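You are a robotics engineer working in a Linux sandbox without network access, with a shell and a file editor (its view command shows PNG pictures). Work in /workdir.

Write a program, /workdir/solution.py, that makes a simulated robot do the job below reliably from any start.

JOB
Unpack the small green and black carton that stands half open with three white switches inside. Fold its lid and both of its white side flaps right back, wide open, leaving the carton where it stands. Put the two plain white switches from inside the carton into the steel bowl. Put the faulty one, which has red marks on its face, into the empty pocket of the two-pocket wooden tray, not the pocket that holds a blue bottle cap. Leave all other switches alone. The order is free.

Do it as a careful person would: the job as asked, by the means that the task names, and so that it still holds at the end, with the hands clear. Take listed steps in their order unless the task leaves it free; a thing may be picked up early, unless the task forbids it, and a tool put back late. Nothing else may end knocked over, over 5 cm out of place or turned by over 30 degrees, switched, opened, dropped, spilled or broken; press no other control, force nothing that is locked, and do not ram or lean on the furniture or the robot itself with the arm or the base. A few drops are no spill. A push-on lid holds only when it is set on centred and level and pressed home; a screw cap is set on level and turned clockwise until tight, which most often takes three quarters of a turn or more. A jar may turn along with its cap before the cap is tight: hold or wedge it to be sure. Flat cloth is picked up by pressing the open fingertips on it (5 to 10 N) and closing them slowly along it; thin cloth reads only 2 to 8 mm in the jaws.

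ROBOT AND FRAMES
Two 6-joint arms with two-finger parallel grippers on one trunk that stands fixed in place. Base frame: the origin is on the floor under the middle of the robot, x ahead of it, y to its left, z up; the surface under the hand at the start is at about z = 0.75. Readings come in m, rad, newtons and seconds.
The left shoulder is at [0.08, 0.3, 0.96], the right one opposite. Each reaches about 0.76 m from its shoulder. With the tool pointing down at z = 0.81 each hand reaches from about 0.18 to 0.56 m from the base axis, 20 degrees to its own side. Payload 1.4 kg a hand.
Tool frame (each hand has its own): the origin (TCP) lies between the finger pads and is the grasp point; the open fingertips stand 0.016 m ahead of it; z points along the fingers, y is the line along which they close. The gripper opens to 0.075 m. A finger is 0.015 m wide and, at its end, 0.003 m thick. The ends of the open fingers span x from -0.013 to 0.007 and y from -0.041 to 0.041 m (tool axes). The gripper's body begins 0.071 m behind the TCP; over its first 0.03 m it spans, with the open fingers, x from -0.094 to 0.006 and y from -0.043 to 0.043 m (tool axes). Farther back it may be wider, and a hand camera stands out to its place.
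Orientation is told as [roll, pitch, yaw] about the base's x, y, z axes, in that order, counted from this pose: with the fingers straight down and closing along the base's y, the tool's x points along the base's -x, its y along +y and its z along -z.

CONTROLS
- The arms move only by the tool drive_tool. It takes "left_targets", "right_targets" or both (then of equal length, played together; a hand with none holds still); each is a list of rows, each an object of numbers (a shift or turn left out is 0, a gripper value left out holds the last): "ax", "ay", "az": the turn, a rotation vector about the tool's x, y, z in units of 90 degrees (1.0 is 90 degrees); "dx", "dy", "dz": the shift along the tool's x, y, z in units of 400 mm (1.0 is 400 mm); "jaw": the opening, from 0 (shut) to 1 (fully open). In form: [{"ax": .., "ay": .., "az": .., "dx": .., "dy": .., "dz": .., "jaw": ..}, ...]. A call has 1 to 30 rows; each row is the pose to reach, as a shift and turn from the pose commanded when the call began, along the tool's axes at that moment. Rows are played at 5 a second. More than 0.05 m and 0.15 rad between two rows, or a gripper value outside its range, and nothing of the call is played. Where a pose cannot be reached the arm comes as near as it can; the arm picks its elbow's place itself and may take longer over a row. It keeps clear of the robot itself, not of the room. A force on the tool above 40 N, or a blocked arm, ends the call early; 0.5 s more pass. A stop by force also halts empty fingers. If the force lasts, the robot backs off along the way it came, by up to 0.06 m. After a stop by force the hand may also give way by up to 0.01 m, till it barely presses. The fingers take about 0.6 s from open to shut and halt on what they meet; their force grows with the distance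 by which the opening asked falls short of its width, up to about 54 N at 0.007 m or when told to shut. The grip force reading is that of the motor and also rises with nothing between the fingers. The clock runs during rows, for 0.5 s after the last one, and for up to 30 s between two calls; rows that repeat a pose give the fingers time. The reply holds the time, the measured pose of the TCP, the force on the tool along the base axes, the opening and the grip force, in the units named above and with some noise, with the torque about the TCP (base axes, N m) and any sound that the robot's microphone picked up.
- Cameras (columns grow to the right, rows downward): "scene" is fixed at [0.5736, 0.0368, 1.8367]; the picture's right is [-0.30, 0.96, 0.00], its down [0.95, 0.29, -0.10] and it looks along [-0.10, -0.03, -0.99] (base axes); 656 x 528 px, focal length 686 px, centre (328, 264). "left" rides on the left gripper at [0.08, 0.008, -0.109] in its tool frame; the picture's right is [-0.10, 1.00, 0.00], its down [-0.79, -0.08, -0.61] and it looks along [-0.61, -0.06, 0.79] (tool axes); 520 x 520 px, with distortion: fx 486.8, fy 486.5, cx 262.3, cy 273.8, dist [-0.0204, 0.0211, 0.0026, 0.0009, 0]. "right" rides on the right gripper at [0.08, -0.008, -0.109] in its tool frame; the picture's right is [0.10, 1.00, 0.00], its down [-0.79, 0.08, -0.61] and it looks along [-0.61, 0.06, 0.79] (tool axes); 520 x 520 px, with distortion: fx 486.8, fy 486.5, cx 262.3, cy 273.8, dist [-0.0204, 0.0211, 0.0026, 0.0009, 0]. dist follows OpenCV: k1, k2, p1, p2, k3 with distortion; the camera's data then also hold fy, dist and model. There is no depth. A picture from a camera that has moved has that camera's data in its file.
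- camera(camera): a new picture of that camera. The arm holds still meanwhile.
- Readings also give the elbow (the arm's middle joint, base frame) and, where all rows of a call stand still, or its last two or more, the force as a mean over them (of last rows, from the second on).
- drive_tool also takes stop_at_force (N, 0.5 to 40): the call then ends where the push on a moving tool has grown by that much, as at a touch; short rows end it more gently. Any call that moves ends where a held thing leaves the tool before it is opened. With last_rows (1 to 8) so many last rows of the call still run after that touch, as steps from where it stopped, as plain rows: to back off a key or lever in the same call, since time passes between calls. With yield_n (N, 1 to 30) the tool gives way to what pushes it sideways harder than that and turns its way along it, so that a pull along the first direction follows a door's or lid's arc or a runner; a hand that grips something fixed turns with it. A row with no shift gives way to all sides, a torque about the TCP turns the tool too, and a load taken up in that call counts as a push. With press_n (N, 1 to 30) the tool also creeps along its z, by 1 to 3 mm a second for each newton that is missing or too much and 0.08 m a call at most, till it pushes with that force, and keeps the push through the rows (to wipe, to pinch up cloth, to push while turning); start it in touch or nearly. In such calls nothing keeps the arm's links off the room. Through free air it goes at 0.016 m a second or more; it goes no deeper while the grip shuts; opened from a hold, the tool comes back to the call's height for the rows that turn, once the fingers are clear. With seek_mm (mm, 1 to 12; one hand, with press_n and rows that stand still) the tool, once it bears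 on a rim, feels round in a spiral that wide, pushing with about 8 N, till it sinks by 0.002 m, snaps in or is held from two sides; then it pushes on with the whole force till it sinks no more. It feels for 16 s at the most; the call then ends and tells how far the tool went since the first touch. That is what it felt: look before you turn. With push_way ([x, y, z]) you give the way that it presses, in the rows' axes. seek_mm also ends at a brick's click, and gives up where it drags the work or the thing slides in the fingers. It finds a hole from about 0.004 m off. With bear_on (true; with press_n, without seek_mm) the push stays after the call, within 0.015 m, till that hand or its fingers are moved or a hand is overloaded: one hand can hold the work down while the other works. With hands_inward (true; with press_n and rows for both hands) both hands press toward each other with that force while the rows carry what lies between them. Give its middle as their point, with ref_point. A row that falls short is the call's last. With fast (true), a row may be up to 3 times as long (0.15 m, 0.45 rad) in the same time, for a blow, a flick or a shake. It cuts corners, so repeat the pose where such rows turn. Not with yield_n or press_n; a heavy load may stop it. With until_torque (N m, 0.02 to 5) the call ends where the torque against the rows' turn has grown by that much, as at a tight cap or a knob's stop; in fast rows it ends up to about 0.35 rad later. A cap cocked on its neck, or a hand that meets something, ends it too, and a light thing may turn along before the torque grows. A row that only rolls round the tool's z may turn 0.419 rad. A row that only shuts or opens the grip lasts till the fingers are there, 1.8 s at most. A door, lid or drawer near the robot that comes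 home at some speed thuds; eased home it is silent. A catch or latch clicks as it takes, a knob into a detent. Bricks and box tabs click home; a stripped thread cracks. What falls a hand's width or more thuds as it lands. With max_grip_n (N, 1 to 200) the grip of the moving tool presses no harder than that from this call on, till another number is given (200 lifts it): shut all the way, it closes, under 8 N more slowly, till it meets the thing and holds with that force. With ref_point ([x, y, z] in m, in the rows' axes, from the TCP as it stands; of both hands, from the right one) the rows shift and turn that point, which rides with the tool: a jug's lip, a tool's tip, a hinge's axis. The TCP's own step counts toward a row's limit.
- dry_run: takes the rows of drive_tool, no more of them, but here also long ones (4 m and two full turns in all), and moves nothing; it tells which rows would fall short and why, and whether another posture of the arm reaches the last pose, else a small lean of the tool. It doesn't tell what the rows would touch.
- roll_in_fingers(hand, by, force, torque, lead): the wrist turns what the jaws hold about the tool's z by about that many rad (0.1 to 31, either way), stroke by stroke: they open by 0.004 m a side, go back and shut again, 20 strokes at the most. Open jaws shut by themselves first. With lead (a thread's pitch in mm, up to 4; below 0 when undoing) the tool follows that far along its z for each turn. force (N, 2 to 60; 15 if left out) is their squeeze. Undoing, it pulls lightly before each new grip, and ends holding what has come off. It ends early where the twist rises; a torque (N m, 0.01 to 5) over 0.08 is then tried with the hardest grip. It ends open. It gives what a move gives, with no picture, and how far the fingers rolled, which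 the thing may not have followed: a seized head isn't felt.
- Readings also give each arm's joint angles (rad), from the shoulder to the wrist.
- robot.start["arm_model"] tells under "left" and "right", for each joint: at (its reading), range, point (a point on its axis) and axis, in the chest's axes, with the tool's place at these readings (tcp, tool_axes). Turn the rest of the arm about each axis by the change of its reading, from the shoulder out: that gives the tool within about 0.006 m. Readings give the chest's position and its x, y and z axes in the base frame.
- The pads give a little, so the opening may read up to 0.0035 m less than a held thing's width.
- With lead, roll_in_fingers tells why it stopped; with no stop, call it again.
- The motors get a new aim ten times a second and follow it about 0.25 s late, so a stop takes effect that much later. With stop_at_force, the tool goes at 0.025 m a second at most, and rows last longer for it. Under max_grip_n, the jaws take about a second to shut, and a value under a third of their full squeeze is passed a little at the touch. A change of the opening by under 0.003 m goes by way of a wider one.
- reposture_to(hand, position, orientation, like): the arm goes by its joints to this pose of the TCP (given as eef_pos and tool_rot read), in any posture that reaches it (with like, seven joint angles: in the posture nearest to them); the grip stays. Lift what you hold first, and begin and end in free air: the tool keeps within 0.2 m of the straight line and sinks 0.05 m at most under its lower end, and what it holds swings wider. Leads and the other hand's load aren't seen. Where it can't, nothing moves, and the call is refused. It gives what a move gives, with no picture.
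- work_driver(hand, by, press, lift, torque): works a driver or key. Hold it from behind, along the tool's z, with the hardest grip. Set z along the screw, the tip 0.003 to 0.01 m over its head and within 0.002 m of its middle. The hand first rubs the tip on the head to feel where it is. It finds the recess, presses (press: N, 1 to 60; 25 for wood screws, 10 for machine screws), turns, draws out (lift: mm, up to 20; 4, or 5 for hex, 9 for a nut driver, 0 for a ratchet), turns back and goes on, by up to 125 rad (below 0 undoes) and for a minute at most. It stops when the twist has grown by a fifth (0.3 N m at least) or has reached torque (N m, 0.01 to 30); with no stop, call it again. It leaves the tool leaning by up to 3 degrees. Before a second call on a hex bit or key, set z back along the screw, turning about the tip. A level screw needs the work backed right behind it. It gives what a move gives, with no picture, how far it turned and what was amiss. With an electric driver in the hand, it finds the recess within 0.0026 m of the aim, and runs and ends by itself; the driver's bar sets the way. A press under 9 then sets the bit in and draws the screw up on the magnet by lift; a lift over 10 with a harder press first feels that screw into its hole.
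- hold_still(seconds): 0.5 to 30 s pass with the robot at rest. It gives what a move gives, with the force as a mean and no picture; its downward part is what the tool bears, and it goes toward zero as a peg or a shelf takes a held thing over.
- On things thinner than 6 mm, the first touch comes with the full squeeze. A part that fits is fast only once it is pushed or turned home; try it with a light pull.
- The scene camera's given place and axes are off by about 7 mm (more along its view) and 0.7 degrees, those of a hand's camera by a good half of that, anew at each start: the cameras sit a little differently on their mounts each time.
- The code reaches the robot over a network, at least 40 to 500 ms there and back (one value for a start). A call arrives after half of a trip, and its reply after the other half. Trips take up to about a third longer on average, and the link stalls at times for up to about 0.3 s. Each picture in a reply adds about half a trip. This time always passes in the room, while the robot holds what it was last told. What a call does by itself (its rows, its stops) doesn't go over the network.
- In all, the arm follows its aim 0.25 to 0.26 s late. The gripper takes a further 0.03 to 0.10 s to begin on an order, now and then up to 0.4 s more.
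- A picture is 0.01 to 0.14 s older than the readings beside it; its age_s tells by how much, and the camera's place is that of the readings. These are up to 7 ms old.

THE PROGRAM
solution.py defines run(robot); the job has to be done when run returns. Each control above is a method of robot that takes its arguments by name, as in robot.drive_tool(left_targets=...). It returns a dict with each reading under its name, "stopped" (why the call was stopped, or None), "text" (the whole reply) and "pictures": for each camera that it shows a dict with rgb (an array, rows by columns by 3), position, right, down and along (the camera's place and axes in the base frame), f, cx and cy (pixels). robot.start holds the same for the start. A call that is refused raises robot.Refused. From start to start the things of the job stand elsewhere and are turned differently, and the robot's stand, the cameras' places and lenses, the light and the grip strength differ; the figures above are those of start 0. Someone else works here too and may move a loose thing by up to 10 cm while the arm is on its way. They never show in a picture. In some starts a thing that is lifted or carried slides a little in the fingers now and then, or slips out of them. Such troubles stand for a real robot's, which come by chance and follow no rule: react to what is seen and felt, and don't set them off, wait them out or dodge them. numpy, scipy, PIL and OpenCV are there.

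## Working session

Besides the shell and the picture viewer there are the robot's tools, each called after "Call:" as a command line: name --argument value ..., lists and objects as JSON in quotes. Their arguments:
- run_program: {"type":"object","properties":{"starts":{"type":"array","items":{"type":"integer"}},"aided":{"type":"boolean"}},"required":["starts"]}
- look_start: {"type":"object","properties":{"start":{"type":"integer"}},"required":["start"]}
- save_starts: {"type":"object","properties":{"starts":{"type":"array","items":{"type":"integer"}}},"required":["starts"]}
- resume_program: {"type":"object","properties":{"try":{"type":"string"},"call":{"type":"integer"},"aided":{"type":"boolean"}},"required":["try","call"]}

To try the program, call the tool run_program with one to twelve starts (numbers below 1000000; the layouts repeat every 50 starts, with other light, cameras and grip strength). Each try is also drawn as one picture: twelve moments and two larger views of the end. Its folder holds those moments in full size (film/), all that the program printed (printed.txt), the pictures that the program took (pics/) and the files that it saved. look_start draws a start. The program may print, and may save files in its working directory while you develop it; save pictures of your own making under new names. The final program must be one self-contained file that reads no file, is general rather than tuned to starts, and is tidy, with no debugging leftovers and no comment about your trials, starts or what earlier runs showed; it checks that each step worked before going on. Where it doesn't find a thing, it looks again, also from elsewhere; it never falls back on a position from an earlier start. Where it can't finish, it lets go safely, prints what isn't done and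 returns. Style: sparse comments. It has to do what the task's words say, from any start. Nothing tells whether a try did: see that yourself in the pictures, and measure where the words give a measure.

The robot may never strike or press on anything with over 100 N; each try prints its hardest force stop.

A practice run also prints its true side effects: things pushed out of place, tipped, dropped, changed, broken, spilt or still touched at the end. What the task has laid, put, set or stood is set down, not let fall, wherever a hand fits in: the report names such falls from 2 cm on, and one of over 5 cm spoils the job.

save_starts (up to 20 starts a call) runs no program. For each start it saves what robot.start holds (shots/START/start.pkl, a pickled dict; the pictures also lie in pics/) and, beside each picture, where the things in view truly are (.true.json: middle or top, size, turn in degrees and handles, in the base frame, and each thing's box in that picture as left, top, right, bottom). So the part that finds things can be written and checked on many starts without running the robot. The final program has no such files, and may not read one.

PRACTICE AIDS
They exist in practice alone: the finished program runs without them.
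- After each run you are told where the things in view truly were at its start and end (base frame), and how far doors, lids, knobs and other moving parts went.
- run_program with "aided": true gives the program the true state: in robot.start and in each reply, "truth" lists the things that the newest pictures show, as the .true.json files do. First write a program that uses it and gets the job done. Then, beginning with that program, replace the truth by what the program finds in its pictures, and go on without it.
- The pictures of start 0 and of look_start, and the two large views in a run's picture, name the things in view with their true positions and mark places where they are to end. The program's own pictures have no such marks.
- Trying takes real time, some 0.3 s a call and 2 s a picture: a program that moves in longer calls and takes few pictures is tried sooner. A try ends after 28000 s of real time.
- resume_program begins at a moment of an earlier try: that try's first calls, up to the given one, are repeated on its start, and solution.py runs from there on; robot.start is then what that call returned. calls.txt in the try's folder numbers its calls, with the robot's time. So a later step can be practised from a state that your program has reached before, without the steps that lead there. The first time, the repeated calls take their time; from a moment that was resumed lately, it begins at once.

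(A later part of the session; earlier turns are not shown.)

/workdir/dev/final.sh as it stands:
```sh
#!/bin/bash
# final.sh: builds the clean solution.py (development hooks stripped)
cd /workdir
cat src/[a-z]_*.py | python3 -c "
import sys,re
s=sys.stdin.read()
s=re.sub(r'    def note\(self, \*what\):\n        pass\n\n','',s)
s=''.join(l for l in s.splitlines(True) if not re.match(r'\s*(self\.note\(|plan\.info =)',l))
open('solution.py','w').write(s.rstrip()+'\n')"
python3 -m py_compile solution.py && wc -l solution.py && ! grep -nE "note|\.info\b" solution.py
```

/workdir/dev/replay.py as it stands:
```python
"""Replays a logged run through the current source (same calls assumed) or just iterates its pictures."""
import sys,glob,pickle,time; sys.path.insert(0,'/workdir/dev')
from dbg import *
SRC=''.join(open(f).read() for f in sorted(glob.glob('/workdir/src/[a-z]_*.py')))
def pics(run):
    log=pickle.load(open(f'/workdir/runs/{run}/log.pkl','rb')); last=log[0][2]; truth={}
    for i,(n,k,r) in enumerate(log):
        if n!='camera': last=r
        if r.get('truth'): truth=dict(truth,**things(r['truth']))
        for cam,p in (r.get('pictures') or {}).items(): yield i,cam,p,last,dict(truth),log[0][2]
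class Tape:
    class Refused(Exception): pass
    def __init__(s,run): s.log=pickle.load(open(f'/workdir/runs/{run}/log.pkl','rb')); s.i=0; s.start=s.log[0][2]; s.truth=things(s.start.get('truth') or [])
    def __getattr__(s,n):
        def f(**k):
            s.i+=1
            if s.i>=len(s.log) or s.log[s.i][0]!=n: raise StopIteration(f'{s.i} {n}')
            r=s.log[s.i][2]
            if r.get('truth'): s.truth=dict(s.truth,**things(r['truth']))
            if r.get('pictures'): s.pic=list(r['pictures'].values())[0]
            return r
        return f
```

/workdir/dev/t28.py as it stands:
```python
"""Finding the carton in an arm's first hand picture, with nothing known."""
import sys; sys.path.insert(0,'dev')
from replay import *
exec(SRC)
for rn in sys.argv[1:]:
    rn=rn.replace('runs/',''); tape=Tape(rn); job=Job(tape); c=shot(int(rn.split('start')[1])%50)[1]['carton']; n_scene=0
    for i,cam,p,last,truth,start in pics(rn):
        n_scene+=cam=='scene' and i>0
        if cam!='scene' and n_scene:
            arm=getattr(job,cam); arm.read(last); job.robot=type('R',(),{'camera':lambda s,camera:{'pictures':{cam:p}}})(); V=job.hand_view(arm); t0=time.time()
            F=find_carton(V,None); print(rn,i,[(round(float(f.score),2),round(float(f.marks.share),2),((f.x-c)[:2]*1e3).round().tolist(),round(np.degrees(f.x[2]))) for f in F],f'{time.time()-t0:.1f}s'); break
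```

```bash
cd /workdir && (timeout 560 python3 dev/t20.py $(seq 5000 5029) > /tmp/t20a.txt 2>&1 &  timeout 560 python3 dev/t20.py $(seq 5030 5059) > /tmp/t20b.txt 2>&1; wait); wc -l /tmp/t20?.txt; grep -h BAD /tmp/t20?.txt; grep -c NONE /tmp/t20?.txt; head -5 /tmp/t20a.txt
```

```text
   30 /tmp/t20a.txt
   30 /tmp/t20b.txt
   60 total
/tmp/t20a.txt:6
/tmp/t20b.txt:11
5000 med  78 | carton 0.72/0.77 alt 0.00 [-11  -4] | tray 0.83/0.63 alt 0.00 [0 2] | bowl 1.00/1.00 alt 0.00 [-4 -3] | cups [(0.83, 3)] | 0.85 [ 4 -1 -4] | 0.81 [ 3 -2 -4]
5001 med  68 | carton 0.85/0.82 alt 0.00 [-5  6] | tray NONE | bowl 0.90/1.00 alt 0.00 [-3  0] | cups [(1.0, 617), (0.9, 0)] | 0.89 [-2  0 -5] | 0.86 [ 1  0 -3]
5002 med  72 | carton 0.73/0.78 alt 0.56 [ 5 -6] | tray 0.78/0.68 alt 0.00 [2 4] | bowl 0.97/1.00 alt 0.00 [-1 -4] | cups [(0.75, 3)] | 0.89 [-4 -6  3] | 0.92 [-3  0  0]
5003 med  60 | carton 0.79/0.82 alt 0.00 [-3 -2] | tray NONE | bowl 0.79/1.00 alt 0.34 [-2  4] | cups [(1.0, 576), (0.9, 4)] | 0.87 [ 5  4 -3] | 0.63 [ 6 -2  1]
5004 med  66 | carton 0.74/0.75 alt 0.60 [-10  -6] | tray 0.78/0.63 alt 0.00 [ 0 -2] | bowl 0.73/1.00 alt 0.00 [-1  2] | cups [(0.9, 3), (0.84, 605)] | 0.94 [ 2 -3  0] | 0.91 [-3  1  1]
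```

```bash
cd /workdir && (timeout 560 python3 dev/t20.py $(seq 5060 5099) > /tmp/t20c.txt 2>&1 &  timeout 560 python3 dev/t28.py runs/032* runs/030_start35[2-9] > /tmp/t28.txt 2>&1; wait); wc -l /tmp/t20c.txt; grep -h BAD /tmp/t20c.txt; grep -h "carton NONE\|bowl NONE" /tmp/t20?.txt; cat /tmp/t28.txt; cat /tmp/t20?.txt | awk '{print $6}' | cut -d/ -f1 | sort | head -5
```

```text
40 /tmp/t20c.txt
032_start5010 13 [(0.38, 0.64, [8.0, -29.0], 1), (0.36, 0.63, [8.0, -31.0], 1), (0.28, 0.63, [10.0, -31.0], -2), (0.22, 0.68, [46.0, -30.0], 1)] 5.2s
032_start5012 7 [(0.55, 0.66, [-2.0, 2.0], 2), (0.55, 0.66, [-2.0, 2.0], 2), (0.43, 0.64, [-3.0, 2.0], 3), (0.39, 0.63, [-3.0, 2.0], 4)] 4.6s
032_start5014 11 [(0.5, 0.69, [19.0, -16.0], -2), (0.47, 0.7, [17.0, -13.0], -2), (0.39, 0.67, [18.0, -30.0], -2), (0.28, 0.7, [43.0, -23.0], -1), (0.22, 0.7, [40.0, -19.0], 355)] 6.7s
032_start5015 11 [(0.65, 0.67, [8.0, 4.0], 3), (0.64, 0.67, [8.0, 4.0], 3), (0.58, 0.67, [8.0, 4.0], 3), (0.53, 0.68, [8.0, 3.0], 2), (0.28, 0.7, [11.0, -33.0], 5)] 4.2s
030_start352 7 [(0.77, 0.7, [-2.0, -6.0], -1), (0.76, 0.7, [-3.0, -6.0], -1), (0.76, 0.7, [-3.0, -6.0], -1), (0.28, 0.72, [-0.0, -6.0], 7)] 5.7s
030_start353 7 [] 4.0s
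030_start355 7 [(0.64, 0.69, [-10.0, 4.0], -1), (0.63, 0.69, [-10.0, 4.0], -1), (0.63, 0.69, [-10.0, 4.0], -1), (0.29, 0.68, [-13.0, 4.0], 355), (0.28, 0.68, [-13.0, 4.0], 355)] 6.5s
030_start356 7 [(0.43, 0.68, [-2.0, 12.0], 0), (0.41, 0.65, [-2.0, 15.0], 0), (0.21, 0.68, [4.0, 6.0], -2)] 7.6s
030_start358 7 [(0.78, 0.72, [7.0, -6.0], 1), (0.76, 0.72, [7.0, -6.0], 1)] 4.8s
030_start359 7 [(0.28, 0.6, [127.0, 17.0], 193), (0.26, 0.75, [23.0, -7.0], 7), (0.2, 0.8, [28.0, -12.0], 16)] 6.6s
0.55
0.62
0.62
0.63
0.63
```

```bash
cd /workdir && cat src/d_arm.py src/e_plan.py
```

```text
# ---------------------------------------------------------------- arms

ROW_KEYS = ("dx", "dy", "dz", "ax", "ay", "az", "jaw")
FRICTION = rad([0.1, 0.55, 0.35, 0.3, 0.25, 0.2])
# Joint offsets, the shift between the scene camera's world and the robot's, and the shift of the hand camera.
ERROR_SIGMA = np.r_[rad([1.3, 1.3, 1.3, 1.5, 1.5, 3.0]), 0.015, 0.015, 0.002, 0.0015, 0.0015, 0.0015]


class Chain:
    """Closed-form kinematics over the angles yaw, upper arm, elbow, wrist, side and roll."""

    def __init__(self, model, chest):
        pt, axes = np.array(model["point"]) + chest, np.array(model["axis"])
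        R, tcp = square(np.array(model["tool_axes"]).T), np.array(model["tcp"]) + chest
        wrist = pt[6] + axes[6] * ((pt[5] - pt[6]) @ axes[6])
        self.base = pt[0, :2]
        self.shoulder = np.array([np.linalg.norm(pt[1, :2] - self.base), pt[1, 2]])
        self.links = np.linalg.norm([pt[3] - pt[1], pt[4] - pt[3], wrist - pt[4]], axis=1)
        self.wrist = R.T @ (wrist - tcp)
        q = self.angles(tcp, R)
        side = np.array([-np.sin(q[0]), np.cos(q[0]), 0])
        used = [0, 1, 3, 4, 5, 6]
        sign = np.sign((axes[used] * [UP, -side, side, side, np.cross(R[:, 2], side), R[:, 2]]).sum(1))
        room = np.array(model["range"])[used] - np.array(model["at"])[used, None]
        self.limits = np.sort(q[:, None] + sign[:, None] * room, axis=1)
        self.limits[2, 0] = rad(8)

    def angles(self, p, R):
        l1, l2, l3 = self.links
        w = p + R @ self.wrist
        d, a = w[..., :2] - self.base, R[..., 2]
        yaw = np.arctan2(d[..., 1], d[..., 0])
        c, s = np.cos(yaw), np.sin(yaw)
        side = np.arcsin(np.clip(a[..., 1] * c - a[..., 0] * s, -1, 1))
        pitch = np.arctan2(-a[..., 2], a[..., 0] * c + a[..., 1] * s)
        r = np.linalg.norm(d, axis=-1) - self.shoulder[0] - l3 * np.cos(pitch)
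        z = w[..., 2] - self.shoulder[1] + l3 * np.sin(pitch)
        elbow = np.arccos(np.clip((r * r + z * z - l1 * l1 - l2 * l2) / (2 * l1 * l2), -1, 1))
        upper = np.arctan2(z, r) + np.arctan2(l2 * np.sin(elbow), l1 + l2 * np.cos(elbow))
        x0 = -np.stack([np.sin(pitch) * c, np.sin(pitch) * s, np.cos(pitch)], -1)
        roll = np.arctan2((np.cross(x0, R[..., 0]) * a).sum(-1), (x0 * R[..., 0]).sum(-1))
        return np.stack([yaw, upper, elbow, pitch + upper - elbow, side, roll], -1)

    def joints(self, q):
        """Shoulder, elbow and the two points of the wrist."""
        slopes = np.cumsum(q[..., 1:4] * [1, -1, -1], -1)
        steps = np.stack([np.cos(slopes), np.sin(slopes)], -1) * self.links[:, None]
        r, z = np.moveaxis(self.shoulder + np.cumsum(np.insert(steps, 0, 0, axis=-2), -2), -1, 0)
        return np.stack([self.base[0] + r * np.cos(q[..., :1]), self.base[1] + r * np.sin(q[..., :1]), z], -1)

    def pose(self, q):
        yaw, upper, elbow, wrist, side, roll = np.moveaxis(q, -1, 0)
        R = about(2, yaw) @ about(1, wrist - upper + elbow - np.pi / 2) @ about(0, side) @ DOWN_POSE @ about(2, roll)
        return self.joints(q)[..., 3, :] - R @ self.wrist, R


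class Arm:
    """Angles q are as the motors read them; poses are true ones, as far as the arm's errors are known."""

    def __init__(self, robot, name):
        self.robot, self.name, self.side = robot, name, 1 if name == "left" else -1
        self.chain = Chain(robot.start["arm_model"][name], np.array(robot.start["chest position"]))
        self.error, self.doubt = np.zeros(12), np.diag(ERROR_SIGMA ** 2)
        self.read(robot.start)
        self.lead, self.opening = np.zeros(6), JAW
        self.resume()

    def read(self, reply):
        roll, pitch, yaw = reply[self.name + "_tool_rot"]
        R = about(2, yaw) @ about(1, pitch) @ about(0, roll) @ DOWN_POSE
        self.reading = np.array(reply[self.name + "_eef_pos"]), R
        self.q, self.width = self.chain.angles(*self.reading), reply[self.name + "_grip_width"]

    def pose(self, q=None, error=None):
        error = self.error if error is None else error
        p, R = self.chain.pose((self.q if q is None else q) + error[:6])
        return p + error[6:9], R

    def camera(self, mount, error):
        p, R = self.pose(error=error)
        return p + R @ (mount[0] + error[9:]), R @ mount[1]

    def angles(self, p, R):
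        return self.chain.angles(p - self.error[6:9], R) - self.error[:6]

    def room(self, q):
        """How far the angles are from the joints' limits and from the stretched arm."""
        return np.minimum(q - self.chain.limits[:, 0], self.chain.limits[:, 1] - q).min(-1)

    def raised(self, q, height, slant=0.0):
        """The hand higher up, drawn back by slant, and tilted so much more that it stays within reach."""
        p, R = self.pose(q)
        height = np.asarray(height, float)[..., None]
        across = np.stack([np.sin(q[..., 0]), -np.cos(q[..., 0]), 0 * q[..., 0]], -1)
        return self.angles(p + height * (UP - slant * R[..., 2] * [1, 1, 0]), rot(1.3 * height * across) @ R)

    def send(self, qs):
        p, R = self.chain.pose(qs)
        for i in range(0, len(qs), 30):
            p0, R0 = self.sent
            steps = np.c_[(p[i:i + 30] - p0) @ R0 / 0.4, rvec(R0.T @ R[i:i + 30]) / (np.pi / 2)].tolist()
            rows = [dict(zip(ROW_KEYS, [*step, float(self.opening / JAW)])) for step in steps]
            try:
                reply = self.robot.drive_tool(**{self.name + "_targets": rows})
            except self.robot.Refused as refusal:
                self.goal = self.chain.angles(*self.sent) - self.lead
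                raise Retry(f"the {self.name} arm refused a move: {refusal}") from None
            self.read(reply)
            self.sent = p[i + len(rows) - 1], R[i + len(rows) - 1]
            if reply["stopped"] or "out of reach" in reply["text"]:
                self.lead = np.zeros(6)
                self.resume()
                self.in_step = False
                raise Retry(f"the {self.name} arm was stopped: {reply['stopped'] or 'out of reach'}")

    def resume(self):
        """Takes the readings for the command, which isn't known after a stop; this is exact only in free air."""
        self.goal, self.sent, self.in_step = self.q, self.chain.pose(self.q + self.lead), True

    def between(self, vias, pace):
        """Angles from via to via, in steps of at most pace metres."""
        path = [vias[0]]
        for a, b in zip(vias, vias[1:]):
            p, R = self.chain.pose(span(a, b, 9))
            turn = np.linalg.norm(rvec(np.swapaxes(R[:-1], 1, 2) @ R[1:]), axis=1).max()
            longest = max(np.linalg.norm(np.diff(p, axis=0), axis=1).max() / pace, turn / min(6 * pace, 0.11))
            path += list(span(a, b, int(8 * longest) + 2)[1:])

    def follow(self, vias, pace=0.03):
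        """Each joint is led by its friction in the way that it turns."""
        path = self.between([self.goal, *vias], pace)
        path = np.r_[path[:-1], path[-1] + np.outer([0.4, 0.1, 0, 0], path[-2] - path[-1])]
        aims = []
        for q, step in zip(path[1:], np.diff(path, axis=0)):
            self.lead = np.clip(self.lead + 4 * step, -FRICTION, FRICTION)
            aims.append(q + self.lead)
        self.goal = path[-1]
        self.send(np.array(aims))

    def miss(self):
        return self.pose(self.goal)[0] - self.pose()[0]

    def settle(self, most):
        """Works off what friction left of the way, by those joints first that needn't turn back."""
        miss = self.miss()
        if not 0.002 < np.linalg.norm(miss) < most:
            return
        J = (self.pose(self.q + 1e-4 * np.eye(6))[0] - self.pose()[0]).T * 1e4
        weight = np.ones(6)
        for _ in range(2):
            step = weight * (J.T @ np.linalg.solve((J * weight) @ J.T + 0.002 * np.eye(3), miss))
            weight = np.where(step * self.lead < 0, 0.15, 1.0)
        back = (step * self.lead < 0) & (np.abs(step) * np.linalg.norm(J, axis=0) > 0.001)
        self.lead = np.where(back, np.sign(step) * FRICTION, self.lead + step)
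        self.send(np.array([self.goal + self.lead] * 2))

    def jaws(self, opening):
        self.opening = opening
        self.send(np.array([self.goal + self.lead] * 3))


# ---------------------------------------------------------------- planning

FAR = 0.03
TIP = np.array([0.001, 0.0, 0.016])
CAMERA = np.array([0.08, 0.0, -0.109])
GRASP_OPENING = 0.0085
RELEASE_OPENING = 0.004
HEIGHTS = np.linspace(0, 0.08, 17)


class Room:
    """Obstacles: flat plates with half their thickness, round things by their profile, and the ground's height."""

    def __init__(self, plates, rounds=(), ground=lambda P: TABLE):
        self.plates, self.rounds, self.ground = list(plates), list(rounds), ground
        planes = []
        for q, _ in self.plates:
            n = np.cross(q[2] - q[0], q[3] - q[1])
            normals = np.r_[np.cross(np.roll(q, -1, 0) - q, n), [n]]
            normals /= np.linalg.norm(normals, axis=1)[:, None]
            planes.append(np.c_[normals, (normals * q[[0, 1, 2, 3, 0]]).sum(1)])
        self.planes = np.float32(planes)
        self.corners = np.reshape([P for q, _ in self.plates for P in q if P[2] > TABLE + 0.012], (-1, 3))

    def distance(self, P, reach):
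        out = np.full(len(P), reach, np.float32)
        x, y, z = np.float32(P.T).copy()

        def near(lo, hi):
            lo, hi = np.float32(lo - reach), np.float32(hi + reach)
            return np.flatnonzero((z < hi[2]) & (x > lo[0]) & (x < hi[0]) & (y > lo[1]) & (y < hi[1]))

        for (q, half), planes in zip(self.plates, self.planes):
            k = near(q.min(0) - half, q.max(0) + half)
            d = planes[:, :3] @ [x[k], y[k], z[k]] - planes[:, 3:]
            beside, off = d[:4].max(0), np.abs(d[4]) - half
            gap = np.hypot(np.maximum(beside, 0), np.maximum(off, 0)) + np.minimum(np.maximum(beside, off), 0)
            out[k] = np.minimum(out[k], gap)
        for s, profile in self.rounds:
            wide, top = np.max(profile, axis=0)
            k = near(np.r_[s[:2] - wide, 0], np.r_[s[:2] + wide, TABLE + top])
            r, h = np.hypot(x[k] - np.float32(s[0]), y[k] - np.float32(s[1])), z[k] - TABLE
            for (r0, h0), (r1, h1) in zip(profile, profile[1:]):
                t = np.clip(((r - r0) * (r1 - r0) + (h - h0) * (h1 - h0)) / ((r1 - r0) ** 2 + (h1 - h0) ** 2), 0, 1)
                out[k] = np.minimum(out[k], np.hypot(r - r0 - t * (r1 - r0), h - h0 - t * (h1 - h0)))
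        return out

    def clearance(self, p, R, balls):
        """Bare points, such as the fingertips, may come close to the ground."""
        P = p[..., None, :] + balls[:, :3] @ np.swapaxes(R, -1, -2)
        gap = self.distance(P.reshape(-1, 3), FAR + balls[:, 3].max()).reshape(P.shape[:-1])
        if balls[:, 3].any():
            gap = np.minimum(gap, P[..., 2] - self.ground(P))
        return np.minimum((gap - balls[:, 3]).min(-1), FAR)

    def hand_clearance(self, p, R, width):
        poking = finger_distance((self.corners - p[..., None, :]) @ R, width).min(-1, initial=FAR)
        gaps = [self.clearance(p, R, balls) for balls in (finger_balls(width), body_balls(width))]
        return np.minimum.reduce([poking, *gaps])


def switch_plates(s):
    p, R = switch_frame(s)
    return [(p + rect(x, y, (low + high) / 2) @ R.T, (high - low) / 2) for x, y, low, high in (PLATE, BODY, ROCKER)]


def squares(*terms):
    return sum(term ** 2 for term in terms)


def strain(arm, q):
    """A nearly stretched arm is imprecise, and the joints have their limits."""
    return squares(np.maximum(rad(34) - q[..., 2], 0) / rad(5), np.maximum(0.12 - arm.room(q), 0) / 0.01)


def crowding(gaps, wanted):
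    return ((np.maximum(wanted - gaps, 0) / 0.0017) ** 2 + np.maximum(0.002 - gaps, 0) / 0.0002).sum(0)


def heading_to(arm, P):
    return np.arctan2(P[1] - arm.chain.base[1], P[0] - arm.chain.base[0])


def easy_tilt(arm, P):
    """The least tilt at which the arm reaches the place with ease."""
    tilts = rad(np.arange(0, 90, 2))
    q = arm.angles(np.array([P[0], P[1], TABLE + 0.02]), facing(heading_to(arm, P), tilts))
    return tilts[np.argmin(strain(arm, q) + tilts * 20)]


class Plan:
    """The best way within the bounds, found by evolution, or the best one near an earlier plan.

    ways(*x) gives the angles and the cost of candidates, gaps(angles, *x) their clearances, which takes longer.
    """

    def __init__(self, arm, bounds, ways, gaps, wanted, least, earlier=None):
        low, high = np.transpose(bounds)
        X = earlier.x[None] if earlier else rng.uniform(low, high, (12000, len(low)))
        best = []
        for spread in (0.02, 0.01, 0.005, 0) if earlier else (0.12, 0.08, 0.05, 0.03, 0.02, 0.01, 0):
            q, cost = ways(*X.T)
            order = np.argsort(cost)[:1800]
            for k in np.split(order, range(150, len(order), 150)):
                if len(best) == 15 and cost[k[0]] > best[-1][0]:
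                    break
                gap = np.atleast_2d(gaps(q[k], *X[k].T))
                best += zip(cost[k] + crowding(gap, wanted), gap.min(0), X[k], q[k])
                best = sorted(best, key=lambda b: b[0])[:15]
            X = np.array([b[2] for b in best])[rng.integers(len(best), size=450)]
            X = np.clip(X + rng.normal(size=X.shape) * spread * (high - low), low, high)
        self.arm, (self.cost, self.gap, self.x, self.q) = arm, best[0]
        self.safe = self.gap > least and arm.room(self.q).min() > 0.06


def plan_view(arm, room, hold, P, distance, lowest):
    """A pose from which the hand camera looks down steeply at P, past the fingers and what they hold."""
    def ways(heading, tilt, off, far):
        R = facing(heading_to(arm, P) + heading, tilt)
        p = P - turned(R, CAMERA + (distance * far)[:, None] * np.c_[-np.sin(off), 0 * off, np.cos(off)])
        q = arm.angles(p, R)
        cost = squares((tilt + off - rad(34)) / rad(7), (heading + heading_to(arm, P) / 2) / rad(12), (far - 1) / 0.2,
                       (off - rad(20 if hold else 26)) / rad(4), np.maximum(lowest - p[:, 2], 0) / 0.003)
        return q, cost + strain(arm, q)

    bounds = [rad([-30, 30]), rad([8, 60]), rad([18, 35]), (1, 1.4)]
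    return Plan(arm, bounds, ways, lambda q, *x: room.hand_clearance(*arm.pose(q), JAW), FAR, 0.015)


def upright(y):
    x = np.cross(y, UP) / np.linalg.norm(y[:2])
    return np.c_[x, y, np.cross(x, y)]


def plan_grasp(arm, room, s, axis, ideal_tilt, earlier=None):
    """The fingers close on the switch's ends (axis 0) or sides (axis 1), so never on its rocker."""
    centre, lying = switch_frame(s)
    axes = upright(lying[:, axis])
    width = min(2 * (PLATE[axis] + GRASP_OPENING), JAW)
    plate = (rect(*PLATE[:2], 0.007) @ lying.T @ axes)[:, 0]
    between = span((0, -width / 2, 0.01, 0), (0, width / 2, 0.01, 0), 60)

    def ways(tilt, lean, twist, along, aside, flip):
        R = axes @ about(2, np.pi * np.round(flip) + twist) @ about(0, lean) @ facing(0.0, tilt)
        depth = -0.003 + np.abs(np.sin(lean)) * width / 2 + 0.006 * np.sin(tilt)
        q = arm.angles(centre + np.c_[plate.mean() + along, aside, depth] @ axes.T - R @ TIP, R)
        middle = along * (1 - 2 * np.round(flip)) - 0.008 * np.tan(tilt)
        cost = squares(lean / rad(5), twist / rad(5), (tilt - ideal_tilt) / rad(8), middle / 0.007, aside / 0.005)
        return q, cost + strain(arm, q) + 10 * (axis == 0)

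    def gaps(q, tilt, lean, twist, along, aside, flip):
        gap = room.hand_clearance(*arm.pose(arm.raised(q[:, None], HEIGHTS[::4])), width).min(1)
        pinching = room.clearance(*arm.pose(q), between) < 0
        return np.where(pinching, -0.01, gap), GRASP_OPENING - np.abs(aside) - 0.012 * np.abs(np.sin(twist))

    reach = 0.3 * np.ptp(plate) + 0.001
    bounds = [rad([0, 66]), rad([-15, 15]), rad([-14, 14]), (-reach, reach), (-0.007, 0.007), (0, 1)]
    plan = Plan(arm, bounds, ways, gaps, 0.008, 0.001, earlier)
    plan.axis, plan.width, plan.way = axis, width, arm.raised(plan.q, HEIGHTS)
    # So far above the plan the higher finger still catches the plate.
    plan.slack = np.clip(0.009 - abs(np.sin(plan.x[1])) * (width / 2 + PLATE[axis]), 0.003, 0.006)
    return plan


class Hold:
    """A gripped switch: p and R place it in the tool's frame, rest is how it lay in the axes R."""

    def __init__(self, s, grasp, p, R, width, faulty):
        centre, lying = switch_frame(s)
        axes = upright(lying[:, grasp.axis] * np.sign(lying[:, grasp.axis] @ R[:, 1]))
        up = axes[:, 2] @ R * [1, 0, 1]
        up /= np.linalg.norm(up)
        self.p, self.R = R.T @ (centre - p) * [1, 0, 1], np.c_[np.cross([0, 1, 0], up), [0, 1, 0], up]
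        self.rest, self.grasp, self.width, self.faulty = axes.T @ lying, grasp, width, faulty
        self.hitches = 0
        self.points = switch_points() @ self.rest.T
        self.balls = np.c_[self.points @ self.R.T + self.p, np.zeros(len(self.points))]

    def fits(self, width):
        return width > 0.6 * self.width


def plan_place(arm, room, hold, middle, reach, ground, spare=0.0, earlier=None):
    """Sets the held switch on the ground within reach of middle; spare aside of it leaves room for a second one."""
    rest = ground(middle) - hold.points[:, 2].min()
    plates, rounds = Room(room.plates), Room([], room.rounds)

    def lies(yaw, along, aside, pitch, bank, lift):
        lying = about(2, heading_to(arm, middle) + yaw) @ about(1, pitch) @ about(0, bank)
        offset = turned(about(2, heading_to(arm, middle) + yaw), np.c_[along, aside, 0 * along]) + np.r_[middle[:2], 0]
        P = offset[:, None] + hold.points @ np.swapaxes(lying, 1, 2)
        return offset + np.outer((ground(P) - P[..., 2]).max(1) + lift, UP), lying

    def ways(yaw, along, aside, pitch, bank, lift, slant):
        centre, lying = lies(yaw, along, aside, pitch, bank, lift)
        R = lying @ hold.R.T
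        q = arm.angles(centre - R @ hold.p, R)
        fall = centre[:, 2] - rest
        cost = squares(fall / 0.007, np.maximum(fall - 0.014, 0) / 0.003, pitch / rad(12), bank / rad(14), slant,
                       yaw / rad(60), along / reach, (np.abs(aside) - spare) / (0.002 if spare else reach))
        return q, cost + strain(arm, q)

    def gaps(q, *x):
        p, R = arm.pose(arm.raised(q[:, None], HEIGHTS, x[6][:, None, None]))
        gap = [room.hand_clearance(p[:, ::2], R[:, ::2], hold.width + 2 * RELEASE_OPENING),
               plates.clearance(p, R, hold.balls) + 0.001,
               rounds.clearance(p, R, hold.balls) + np.maximum(0.008 - 0.3 * HEIGHTS, 0)]
        if spare:
            p, R = p[:, ::4] - 2 * x[2][:, None, None] * R[:, :1, :, 1] * [1, 1, 0], R[:, ::4]
            twin = np.minimum(plates.hand_clearance(p, R, hold.width), plates.clearance(p, R, hold.balls))
            gap.append(np.maximum(twin, 0.1 * twin) + 0.003)
        return [g.min(1) for g in gap]

    bounds = [rad([-80, 80]), (-reach, reach), (-reach, reach), rad([-40, 25]), rad([-50, 50]), (0, 0.04), (0, 1.2)]
    plan = Plan(arm, bounds, ways, gaps, 0.008, 0.0, earlier)
    (centre,), _ = lies(*plan.x[:6, None])
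    plan.fall, plan.way = centre[2] - rest, arm.raised(plan.q, HEIGHTS, plan.x[6])
    yaw, pitch, bank = Rotation.from_matrix(about(2, heading_to(arm, middle) + plan.x[0]) @ hold.rest).as_euler("ZYX")
    plan.lie = np.array([*centre[:2], yaw, rest, pitch, bank])
    return plan


def plan_push(arm, room, carton, leaf, beyond, earlier=None):
    """Shut fingers enter beside the leaf and carry it round its hinge; room holds all but the leaf."""
    angles = np.r_[carton[leaf], np.linspace(carton[leaf], LEAF_OPEN[leaf], 9)]
    inward = np.r_[0.035, np.full(7, 0.001), 0.001 - beyond / 2, 0.001 - beyond]
    way = world(carton, leaf_point(leaf, angles, 0, 0)) - world(carton, leaf_point(leaf, angles, 0, 0, 1.0))
    corners = grid([-0.006, 0.006], [-0.003, 0.003], [0])
    leaves = [Room((world(carton, f), 0.001) for f in leaf_faces(leaf, a)) for a in angles]
    shank = np.array([b for b in finger_balls(0) if b[2] < -0.015])

    def ways(heading, tilt, roll, along, r):
        R = facing(heading_to(arm, carton) + heading, tilt, roll)[:, None]
        P = world(carton, leaf_point(leaf, angles, r[:, None], along[:, None], inward))
        ahead = (turned(np.swapaxes(R, -1, -2), way) @ corners).max(-1)
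        q = arm.angles(P - ahead[..., None] * way - R @ TIP, R)
        cost = squares(roll / rad(60), heading / rad(30), (r - 0.07) / 0.015, (along - 0.01) / 0.04)
        return q, cost + strain(arm, q).max(1)

    def gaps(q, *x):
        p, R = arm.pose(np.concatenate([arm.raised(q[:, :1], [0.03, 0.06]), q[:, ::3]], 1))
        gap = leaves[0].hand_clearance(p[:, :3], R[:, :3], 0).min(1)
        for i in (1, 2, 3):
            gap = np.minimum(gap, leaves[3 * i].clearance(p[:, i + 2], R[:, i + 2], body_balls(0)) + 0.005)
        gap = np.minimum(gap, leaves[-1].clearance(p[:, -1], R[:, -1], shank))
        return room.hand_clearance(p, R, 0).min(1) - 0.004, gap

    reach = [(-0.06, 0.06), (0.045, 0.07)] if leaf == LID else [(-0.01, 0.03), (0.045, 0.05)]
    return Plan(arm, [rad([-45, 45]), rad([15, 70]), rad([-90, 90]), *reach], ways, gaps, 0.012, 0.0, earlier)
```

```bash
cd /workdir && cp -r src dev/src_v8 && dev/final.sh; md5sum solution.py; grep -nE "open\(|pickle|truth|imwrite|/workdir|dev/" solution.py
```

```text
1528 solution.py
b020cbdf999c8df0dece5d3fe18359e7  solution.py
```

Call:
run_program --starts '[500,508,523,506,529,503,521,539,513,543,517,534]' --aided false

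```text
start 500: the program ran to its end; ended at 320 s after 124 calls; force stops 0; side effects: none; picture: runs/036_start500/film.png
truly, at the start (base frame, m): small pale green carton lid middle [0.566, 0.015, 0.885], turned to 86.1 degrees (shut 0.0, open 170.0); small pale green carton left flap middle [0.517, 0.1, 0.842], turned to 64.9 degrees (shut 0.0, open 175.0); small pale green carton right flap middle [0.517, -0.07, 0.842], turned to 64.9 degrees (shut 0.0, open 175.0); red-crossed returned switch middle [0.51, 0.015, 0.76], turned 180.0 degrees; divided wooden tray near part top [0.514, -0.245, 0.755], turned -180.0 degrees; piano switch middle [0.51, 0.065, 0.76], turned 180.0 degrees; steel bowl middle [0.635, 0.283, 0.773], turned 0.0 degrees; piano switch middle [0.51, -0.035, 0.76], turned 180.0 degrees; plastic cup middle [0.39, 0.245, 0.788], turned -180.0 degrees; blue bottle cap middle [0.422, -0.245, 0.763], turned -180.0 degrees; divided wooden tray middle [0.47, -0.245, 0.777], turned -180.0 degrees; kitchen scale middle [0.45, 0.475, 0.759], turned -180.0 degrees; yellow duster middle [0.575, -0.454, 0.757], its own corners [[0.681, -0.378, 0.751], [0.46, -0.36, 0.753], [0.469, -0.536, 0.751], [0.653, -0.554, 0.751]], 67% lying open; piano switch rocker middle [0.51, 0.065, 0.771], turned to 0.0 degrees (shut 0.0, open 10.0); piano switch rocker middle [0.51, -0.035, 0.771], turned to 0.0 degrees (shut 0.0, open 10.0); piano switch rocker middle [0.51, 0.015, 0.771], turned to 0.0 degrees (shut 0.0, open 10.0)
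truly, at the end (base frame, m): small pale green carton lid middle [0.64, 0.015, 0.831], turned to 168.7 degrees (shut 0.0, open 170.0); small pale green carton left flap middle [0.517, 0.146, 0.816], turned to 175.0 degrees (shut 0.0, open 175.0); small pale green carton right flap middle [0.517, -0.116, 0.816], turned to 175.0 degrees (shut 0.0, open 175.0); red-crossed returned switch middle [0.515, -0.247, 0.763], turned -173.0 degrees; divided wooden tray near part top [0.514, -0.245, 0.755], turned 180.0 degrees; piano switch middle [0.628, 0.263, 0.765], turned 157.0 degrees; steel bowl middle [0.635, 0.283, 0.773], turned 0.0 degrees; piano switch middle [0.637, 0.303, 0.765], turned 178.0 degrees; plastic cup middle [0.39, 0.245, 0.788], turned -180.0 degrees; kitchen scale middle [0.45, 0.475, 0.759], turned -180.0 degrees; blue bottle cap middle [0.422, -0.245, 0.763], turned 180.0 degrees; divided wooden tray middle [0.47, -0.245, 0.777], turned 180.0 degrees; piano switch rocker middle [0.515, -0.247, 0.774], turned to 0.0 degrees (shut 0.0, open 10.0); yellow duster middle [0.575, -0.454, 0.757], its own corners [[0.681, -0.378, 0.751], [0.46, -0.36, 0.753], [0.469, -0.536, 0.751], [0.653, -0.554, 0.751]], 67% lying open; piano switch rocker middle [0.637, 0.303, 0.776], turned to 0.0 degrees (shut 0.0, open 10.0); piano switch rocker middle [0.628, 0.263, 0.776], turned to 0.0 degrees (shut 0.0, open 10.0)
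truly, parts that move: small pale green carton lid turns from 0 (shut) to 170 (open) degrees: 86.1 at the start, 86.1 to 168.7 on the way, 168.7 at the end; small pale green carton left flap turns from 0 (shut) to 175 (open) degrees: 64.9 at the start, 64.9 to 175 on the way, 175 at the end; small pale green carton right flap turns from 0 (shut) to 175 (open) degrees: 64.9 at the start, 64.9 to 175 on the way, 175 at the end; piano switch rocker turns from 0 (shut) to 10 (open) degrees: 0 at the start, 0 to 0 on the way, -0 at the end; piano switch rocker turns from 0 (shut) to 10 (open) degrees: 0 at the start, 0 to 0 on the way, -0 at the end; piano switch rocker turns from 0 (shut) to 10 (open) degrees: 0 at the start, 0 to 0 on the way, -0 at the end; piano switch rocker turns from 0 (shut) to 10 (open) degrees: 0 at the start, 0 to 0 on the way, 0 at the end; piano switch rocker turns from 0 (shut) to 10 (open) degrees: 0 at the start, 0 to 0 on the way, 0 at the end
Done.

start 508: the program ran to its end; ended at 323 s after 126 calls; force stops 0; side effects: none; picture: runs/036_start508/film.png
truly, at the start (base frame, m): small pale green carton lid middle [0.683, -0.02, 0.885], turned to 86.1 degrees (shut 0.0, open 170.0); small pale green carton left flap middle [0.634, 0.065, 0.842], turned to 64.9 degrees (shut 0.0, open 175.0); small pale green carton right flap middle [0.634, -0.105, 0.842], turned to 64.9 degrees (shut 0.0, open 175.0); red-crossed returned switch middle [0.627, -0.02, 0.76], turned 180.0 degrees; divided wooden tray near part top [0.631, -0.28, 0.755], turned -180.0 degrees; piano switch middle [0.627, 0.03, 0.76], turned 180.0 degrees; steel bowl middle [0.779, 0.209, 0.773], turned 59.0 degrees; piano switch middle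 [0.627, -0.07, 0.76], turned 180.0 degrees; plastic cup middle [0.507, 0.21, 0.788], turned -180.0 degrees; blue bottle cap middle [0.539, -0.28, 0.763], turned -180.0 degrees; divided wooden tray middle [0.587, -0.28, 0.777], turned -180.0 degrees; kitchen scale middle [0.567, 0.44, 0.759], turned 180.0 degrees; kitchen scale tare button middle [0.512, 0.526, 0.769], slid to -0.0 (shut 0.0, open 0.002); yellow duster middle [0.625, -0.454, 0.757], its own corners [[0.731, -0.378, 0.751], [0.51, -0.36, 0.753], [0.519, -0.536, 0.751], [0.703, -0.554, 0.751]], 67% lying open; piano switch rocker middle [0.627, -0.07, 0.771], turned to 0.0 degrees (shut 0.0, open 10.0); piano switch rocker middle [0.627, 0.03, 0.771], turned to 0.0 degrees (shut 0.0, open 10.0)
truly, at the end (base frame, m): small pale green carton lid middle [0.758, -0.02, 0.83], turned to 169.4 degrees (shut 0.0, open 170.0); small pale green carton left flap middle [0.634, 0.111, 0.816], turned to 175.0 degrees (shut 0.0, open 175.0); small pale green carton right flap middle [0.634, -0.151, 0.816], turned to 173.8 degrees (shut 0.0, open 175.0); red-crossed returned switch middle [0.63, -0.281, 0.763], turned 177.0 degrees; divided wooden tray near part top [0.631, -0.28, 0.755], turned -180.0 degrees; piano switch middle [0.779, 0.192, 0.765], turned 158.0 degrees; steel bowl middle [0.778, 0.21, 0.773], turned 58.0 degrees; piano switch middle [0.777, 0.229, 0.765], turned 174.0 degrees; kitchen scale tare button middle [0.512, 0.526, 0.769], slid to -0.0 (shut 0.0, open 0.002); plastic cup middle [0.507, 0.21, 0.788], turned -180.0 degrees; blue bottle cap middle [0.539, -0.28, 0.763], turned -180.0 degrees; kitchen scale middle [0.567, 0.44, 0.759], turned 180.0 degrees; divided wooden tray middle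 [0.587, -0.28, 0.777], turned -180.0 degrees; yellow duster middle [0.625, -0.454, 0.757], its own corners [[0.731, -0.378, 0.751], [0.51, -0.36, 0.753], [0.519, -0.536, 0.751], [0.703, -0.554, 0.751]], 67% lying open; piano switch rocker middle [0.63, -0.281, 0.774], turned to 0.0 degrees (shut 0.0, open 10.0)
truly, parts that move: small pale green carton lid turns from 0 (shut) to 170 (open) degrees: 86.1 at the start, 86.1 to 169.4 on the way, 169.4 at the end; small pale green carton left flap turns from 0 (shut) to 175 (open) degrees: 64.9 at the start, 64.9 to 175 on the way, 175 at the end; small pale green carton right flap turns from 0 (shut) to 175 (open) degrees: 64.9 at the start, 64.9 to 173.8 on the way, 173.8 at the end; kitchen scale tare button slides from 0 (shut) to 2 (open) mm: -0 at the start, -0 to -0 on the way, -0 at the end; piano switch rocker turns from 0 (shut) to 10 (open) degrees: 0 at the start, 0 to 0 on the way, 0 at the end; piano switch rocker turns from 0 (shut) to 10 (open) degrees: 0 at the start, 0 to 0 on the way, 0 at the end; piano switch rocker turns from 0 (shut) to 10 (open) degrees: 0 at the start, 0 to 0 on the way, 0 at the end; piano switch rocker turns from 0 (shut) to 10 (open) degrees: 0 at the start, 0 to 0 on the way, 0 at the end
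Done.

start 523: the program ran to its end; ended at 353 s after 134 calls; force stops 0; side effects: none; picture: runs/036_start523/film.png
truly, at the start (base frame, m): small pale green carton lid middle [0.671, -0.02, 0.885], turned to 86.1 degrees (shut 0.0, open 170.0); small pale green carton left flap middle [0.622, 0.065, 0.842], turned to 64.9 degrees (shut 0.0, open 175.0); small pale green carton right flap middle [0.622, -0.105, 0.842], turned to 64.9 degrees (shut 0.0, open 175.0); red-crossed returned switch middle [0.615, -0.02, 0.76], turned 180.0 degrees; divided wooden tray near part top [0.619, -0.28, 0.755], turned -180.0 degrees; piano switch middle [0.615, 0.03, 0.76], turned 180.0 degrees; steel bowl middle [0.752, 0.178, 0.773], turned 113.0 degrees; piano switch middle [0.615, -0.07, 0.76], turned 180.0 degrees; plastic cup middle [0.495, 0.21, 0.788], turned -180.0 degrees; blue bottle cap middle [0.527, -0.28, 0.763], turned -180.0 degrees; divided wooden tray middle [0.575, -0.28, 0.777], turned -180.0 degrees; kitchen scale middle [0.555, 0.44, 0.759], turned 180.0 degrees; kitchen scale tare button middle [0.5, 0.526, 0.769], slid to -0.0 (shut 0.0, open 0.002); yellow duster middle [0.625, -0.454, 0.757], its own corners [[0.731, -0.378, 0.751], [0.51, -0.36, 0.753], [0.519, -0.536, 0.751], [0.703, -0.554, 0.751]], 67% lying open; piano switch rocker middle [0.615, -0.07, 0.771], turned to 0.0 degrees (shut 0.0, open 10.0); piano switch rocker middle [0.615, 0.03, 0.771], turned to 0.0 degrees (shut 0.0, open 10.0)
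truly, at the end (base frame, m): small pale green carton lid middle [0.74, -0.019, 0.834], turned to 165.9 degrees (shut 0.0, open 170.0); small pale green carton left flap middle [0.615, 0.111, 0.817], turned to 173.2 degrees (shut 0.0, open 175.0); small pale green carton right flap middle [0.619, -0.152, 0.817], turned to 173.5 degrees (shut 0.0, open 175.0); red-crossed returned switch middle [0.597, -0.284, 0.763], turned 178.0 degrees; divided wooden tray near part top [0.61, -0.28, 0.755], turned -180.0 degrees; piano switch middle [0.746, 0.163, 0.765], turned 166.0 degrees; steel bowl middle [0.749, 0.18, 0.773], turned 110.0 degrees; piano switch middle [0.746, 0.193, 0.765], turned 166.0 degrees; kitchen scale tare button middle [0.5, 0.526, 0.769], slid to -0.0 (shut 0.0, open 0.002); blue bottle cap middle [0.521, -0.28, 0.763], turned -180.0 degrees; plastic cup middle [0.495, 0.21, 0.788], turned -180.0 degrees; kitchen scale middle [0.555, 0.44, 0.759], turned 180.0 degrees; divided wooden tray middle [0.567, -0.28, 0.777], turned -180.0 degrees; piano switch rocker middle [0.597, -0.284, 0.774], turned to 0.0 degrees (shut 0.0, open 10.0); yellow duster middle [0.625, -0.454, 0.757], its own corners [[0.731, -0.378, 0.751], [0.51, -0.36, 0.753], [0.519, -0.536, 0.751], [0.703, -0.554, 0.751]], 67% lying open
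truly, parts that move: small pale green carton lid turns from 0 (shut) to 170 (open) degrees: 86.1 at the start, 86.1 to 165.9 on the way, 165.9 at the end; small pale green carton left flap turns from 0 (shut) to 175 (open) degrees: 64.9 at the start, 64.9 to 173.2 on the way, 173.2 at the end; small pale green carton right flap turns from 0 (shut) to 175 (open) degrees: 64.9 at the start, 64.9 to 173.5 on the way, 173.5 at the end; kitchen scale tare button slides from 0 (shut) to 2 (open) mm: -0 at the start, -0 to -0 on the way, -0 at the end; piano switch rocker turns from 0 (shut) to 10 (open) degrees: 0 at the start, 0 to 0 on the way, 0 at the end; piano switch rocker turns from 0 (shut) to 10 (open) degrees: 0 at the start, 0 to 0 on the way, 0 at the end; piano switch rocker turns from 0 (shut) to 10 (open) degrees: 0 at the start, 0 to 0 on the way, 0 at the end; amber battery catch turns from 0 (shut) to 12 (open) degrees: -0 at the start, -0 to -0 on the way, -0 at the end
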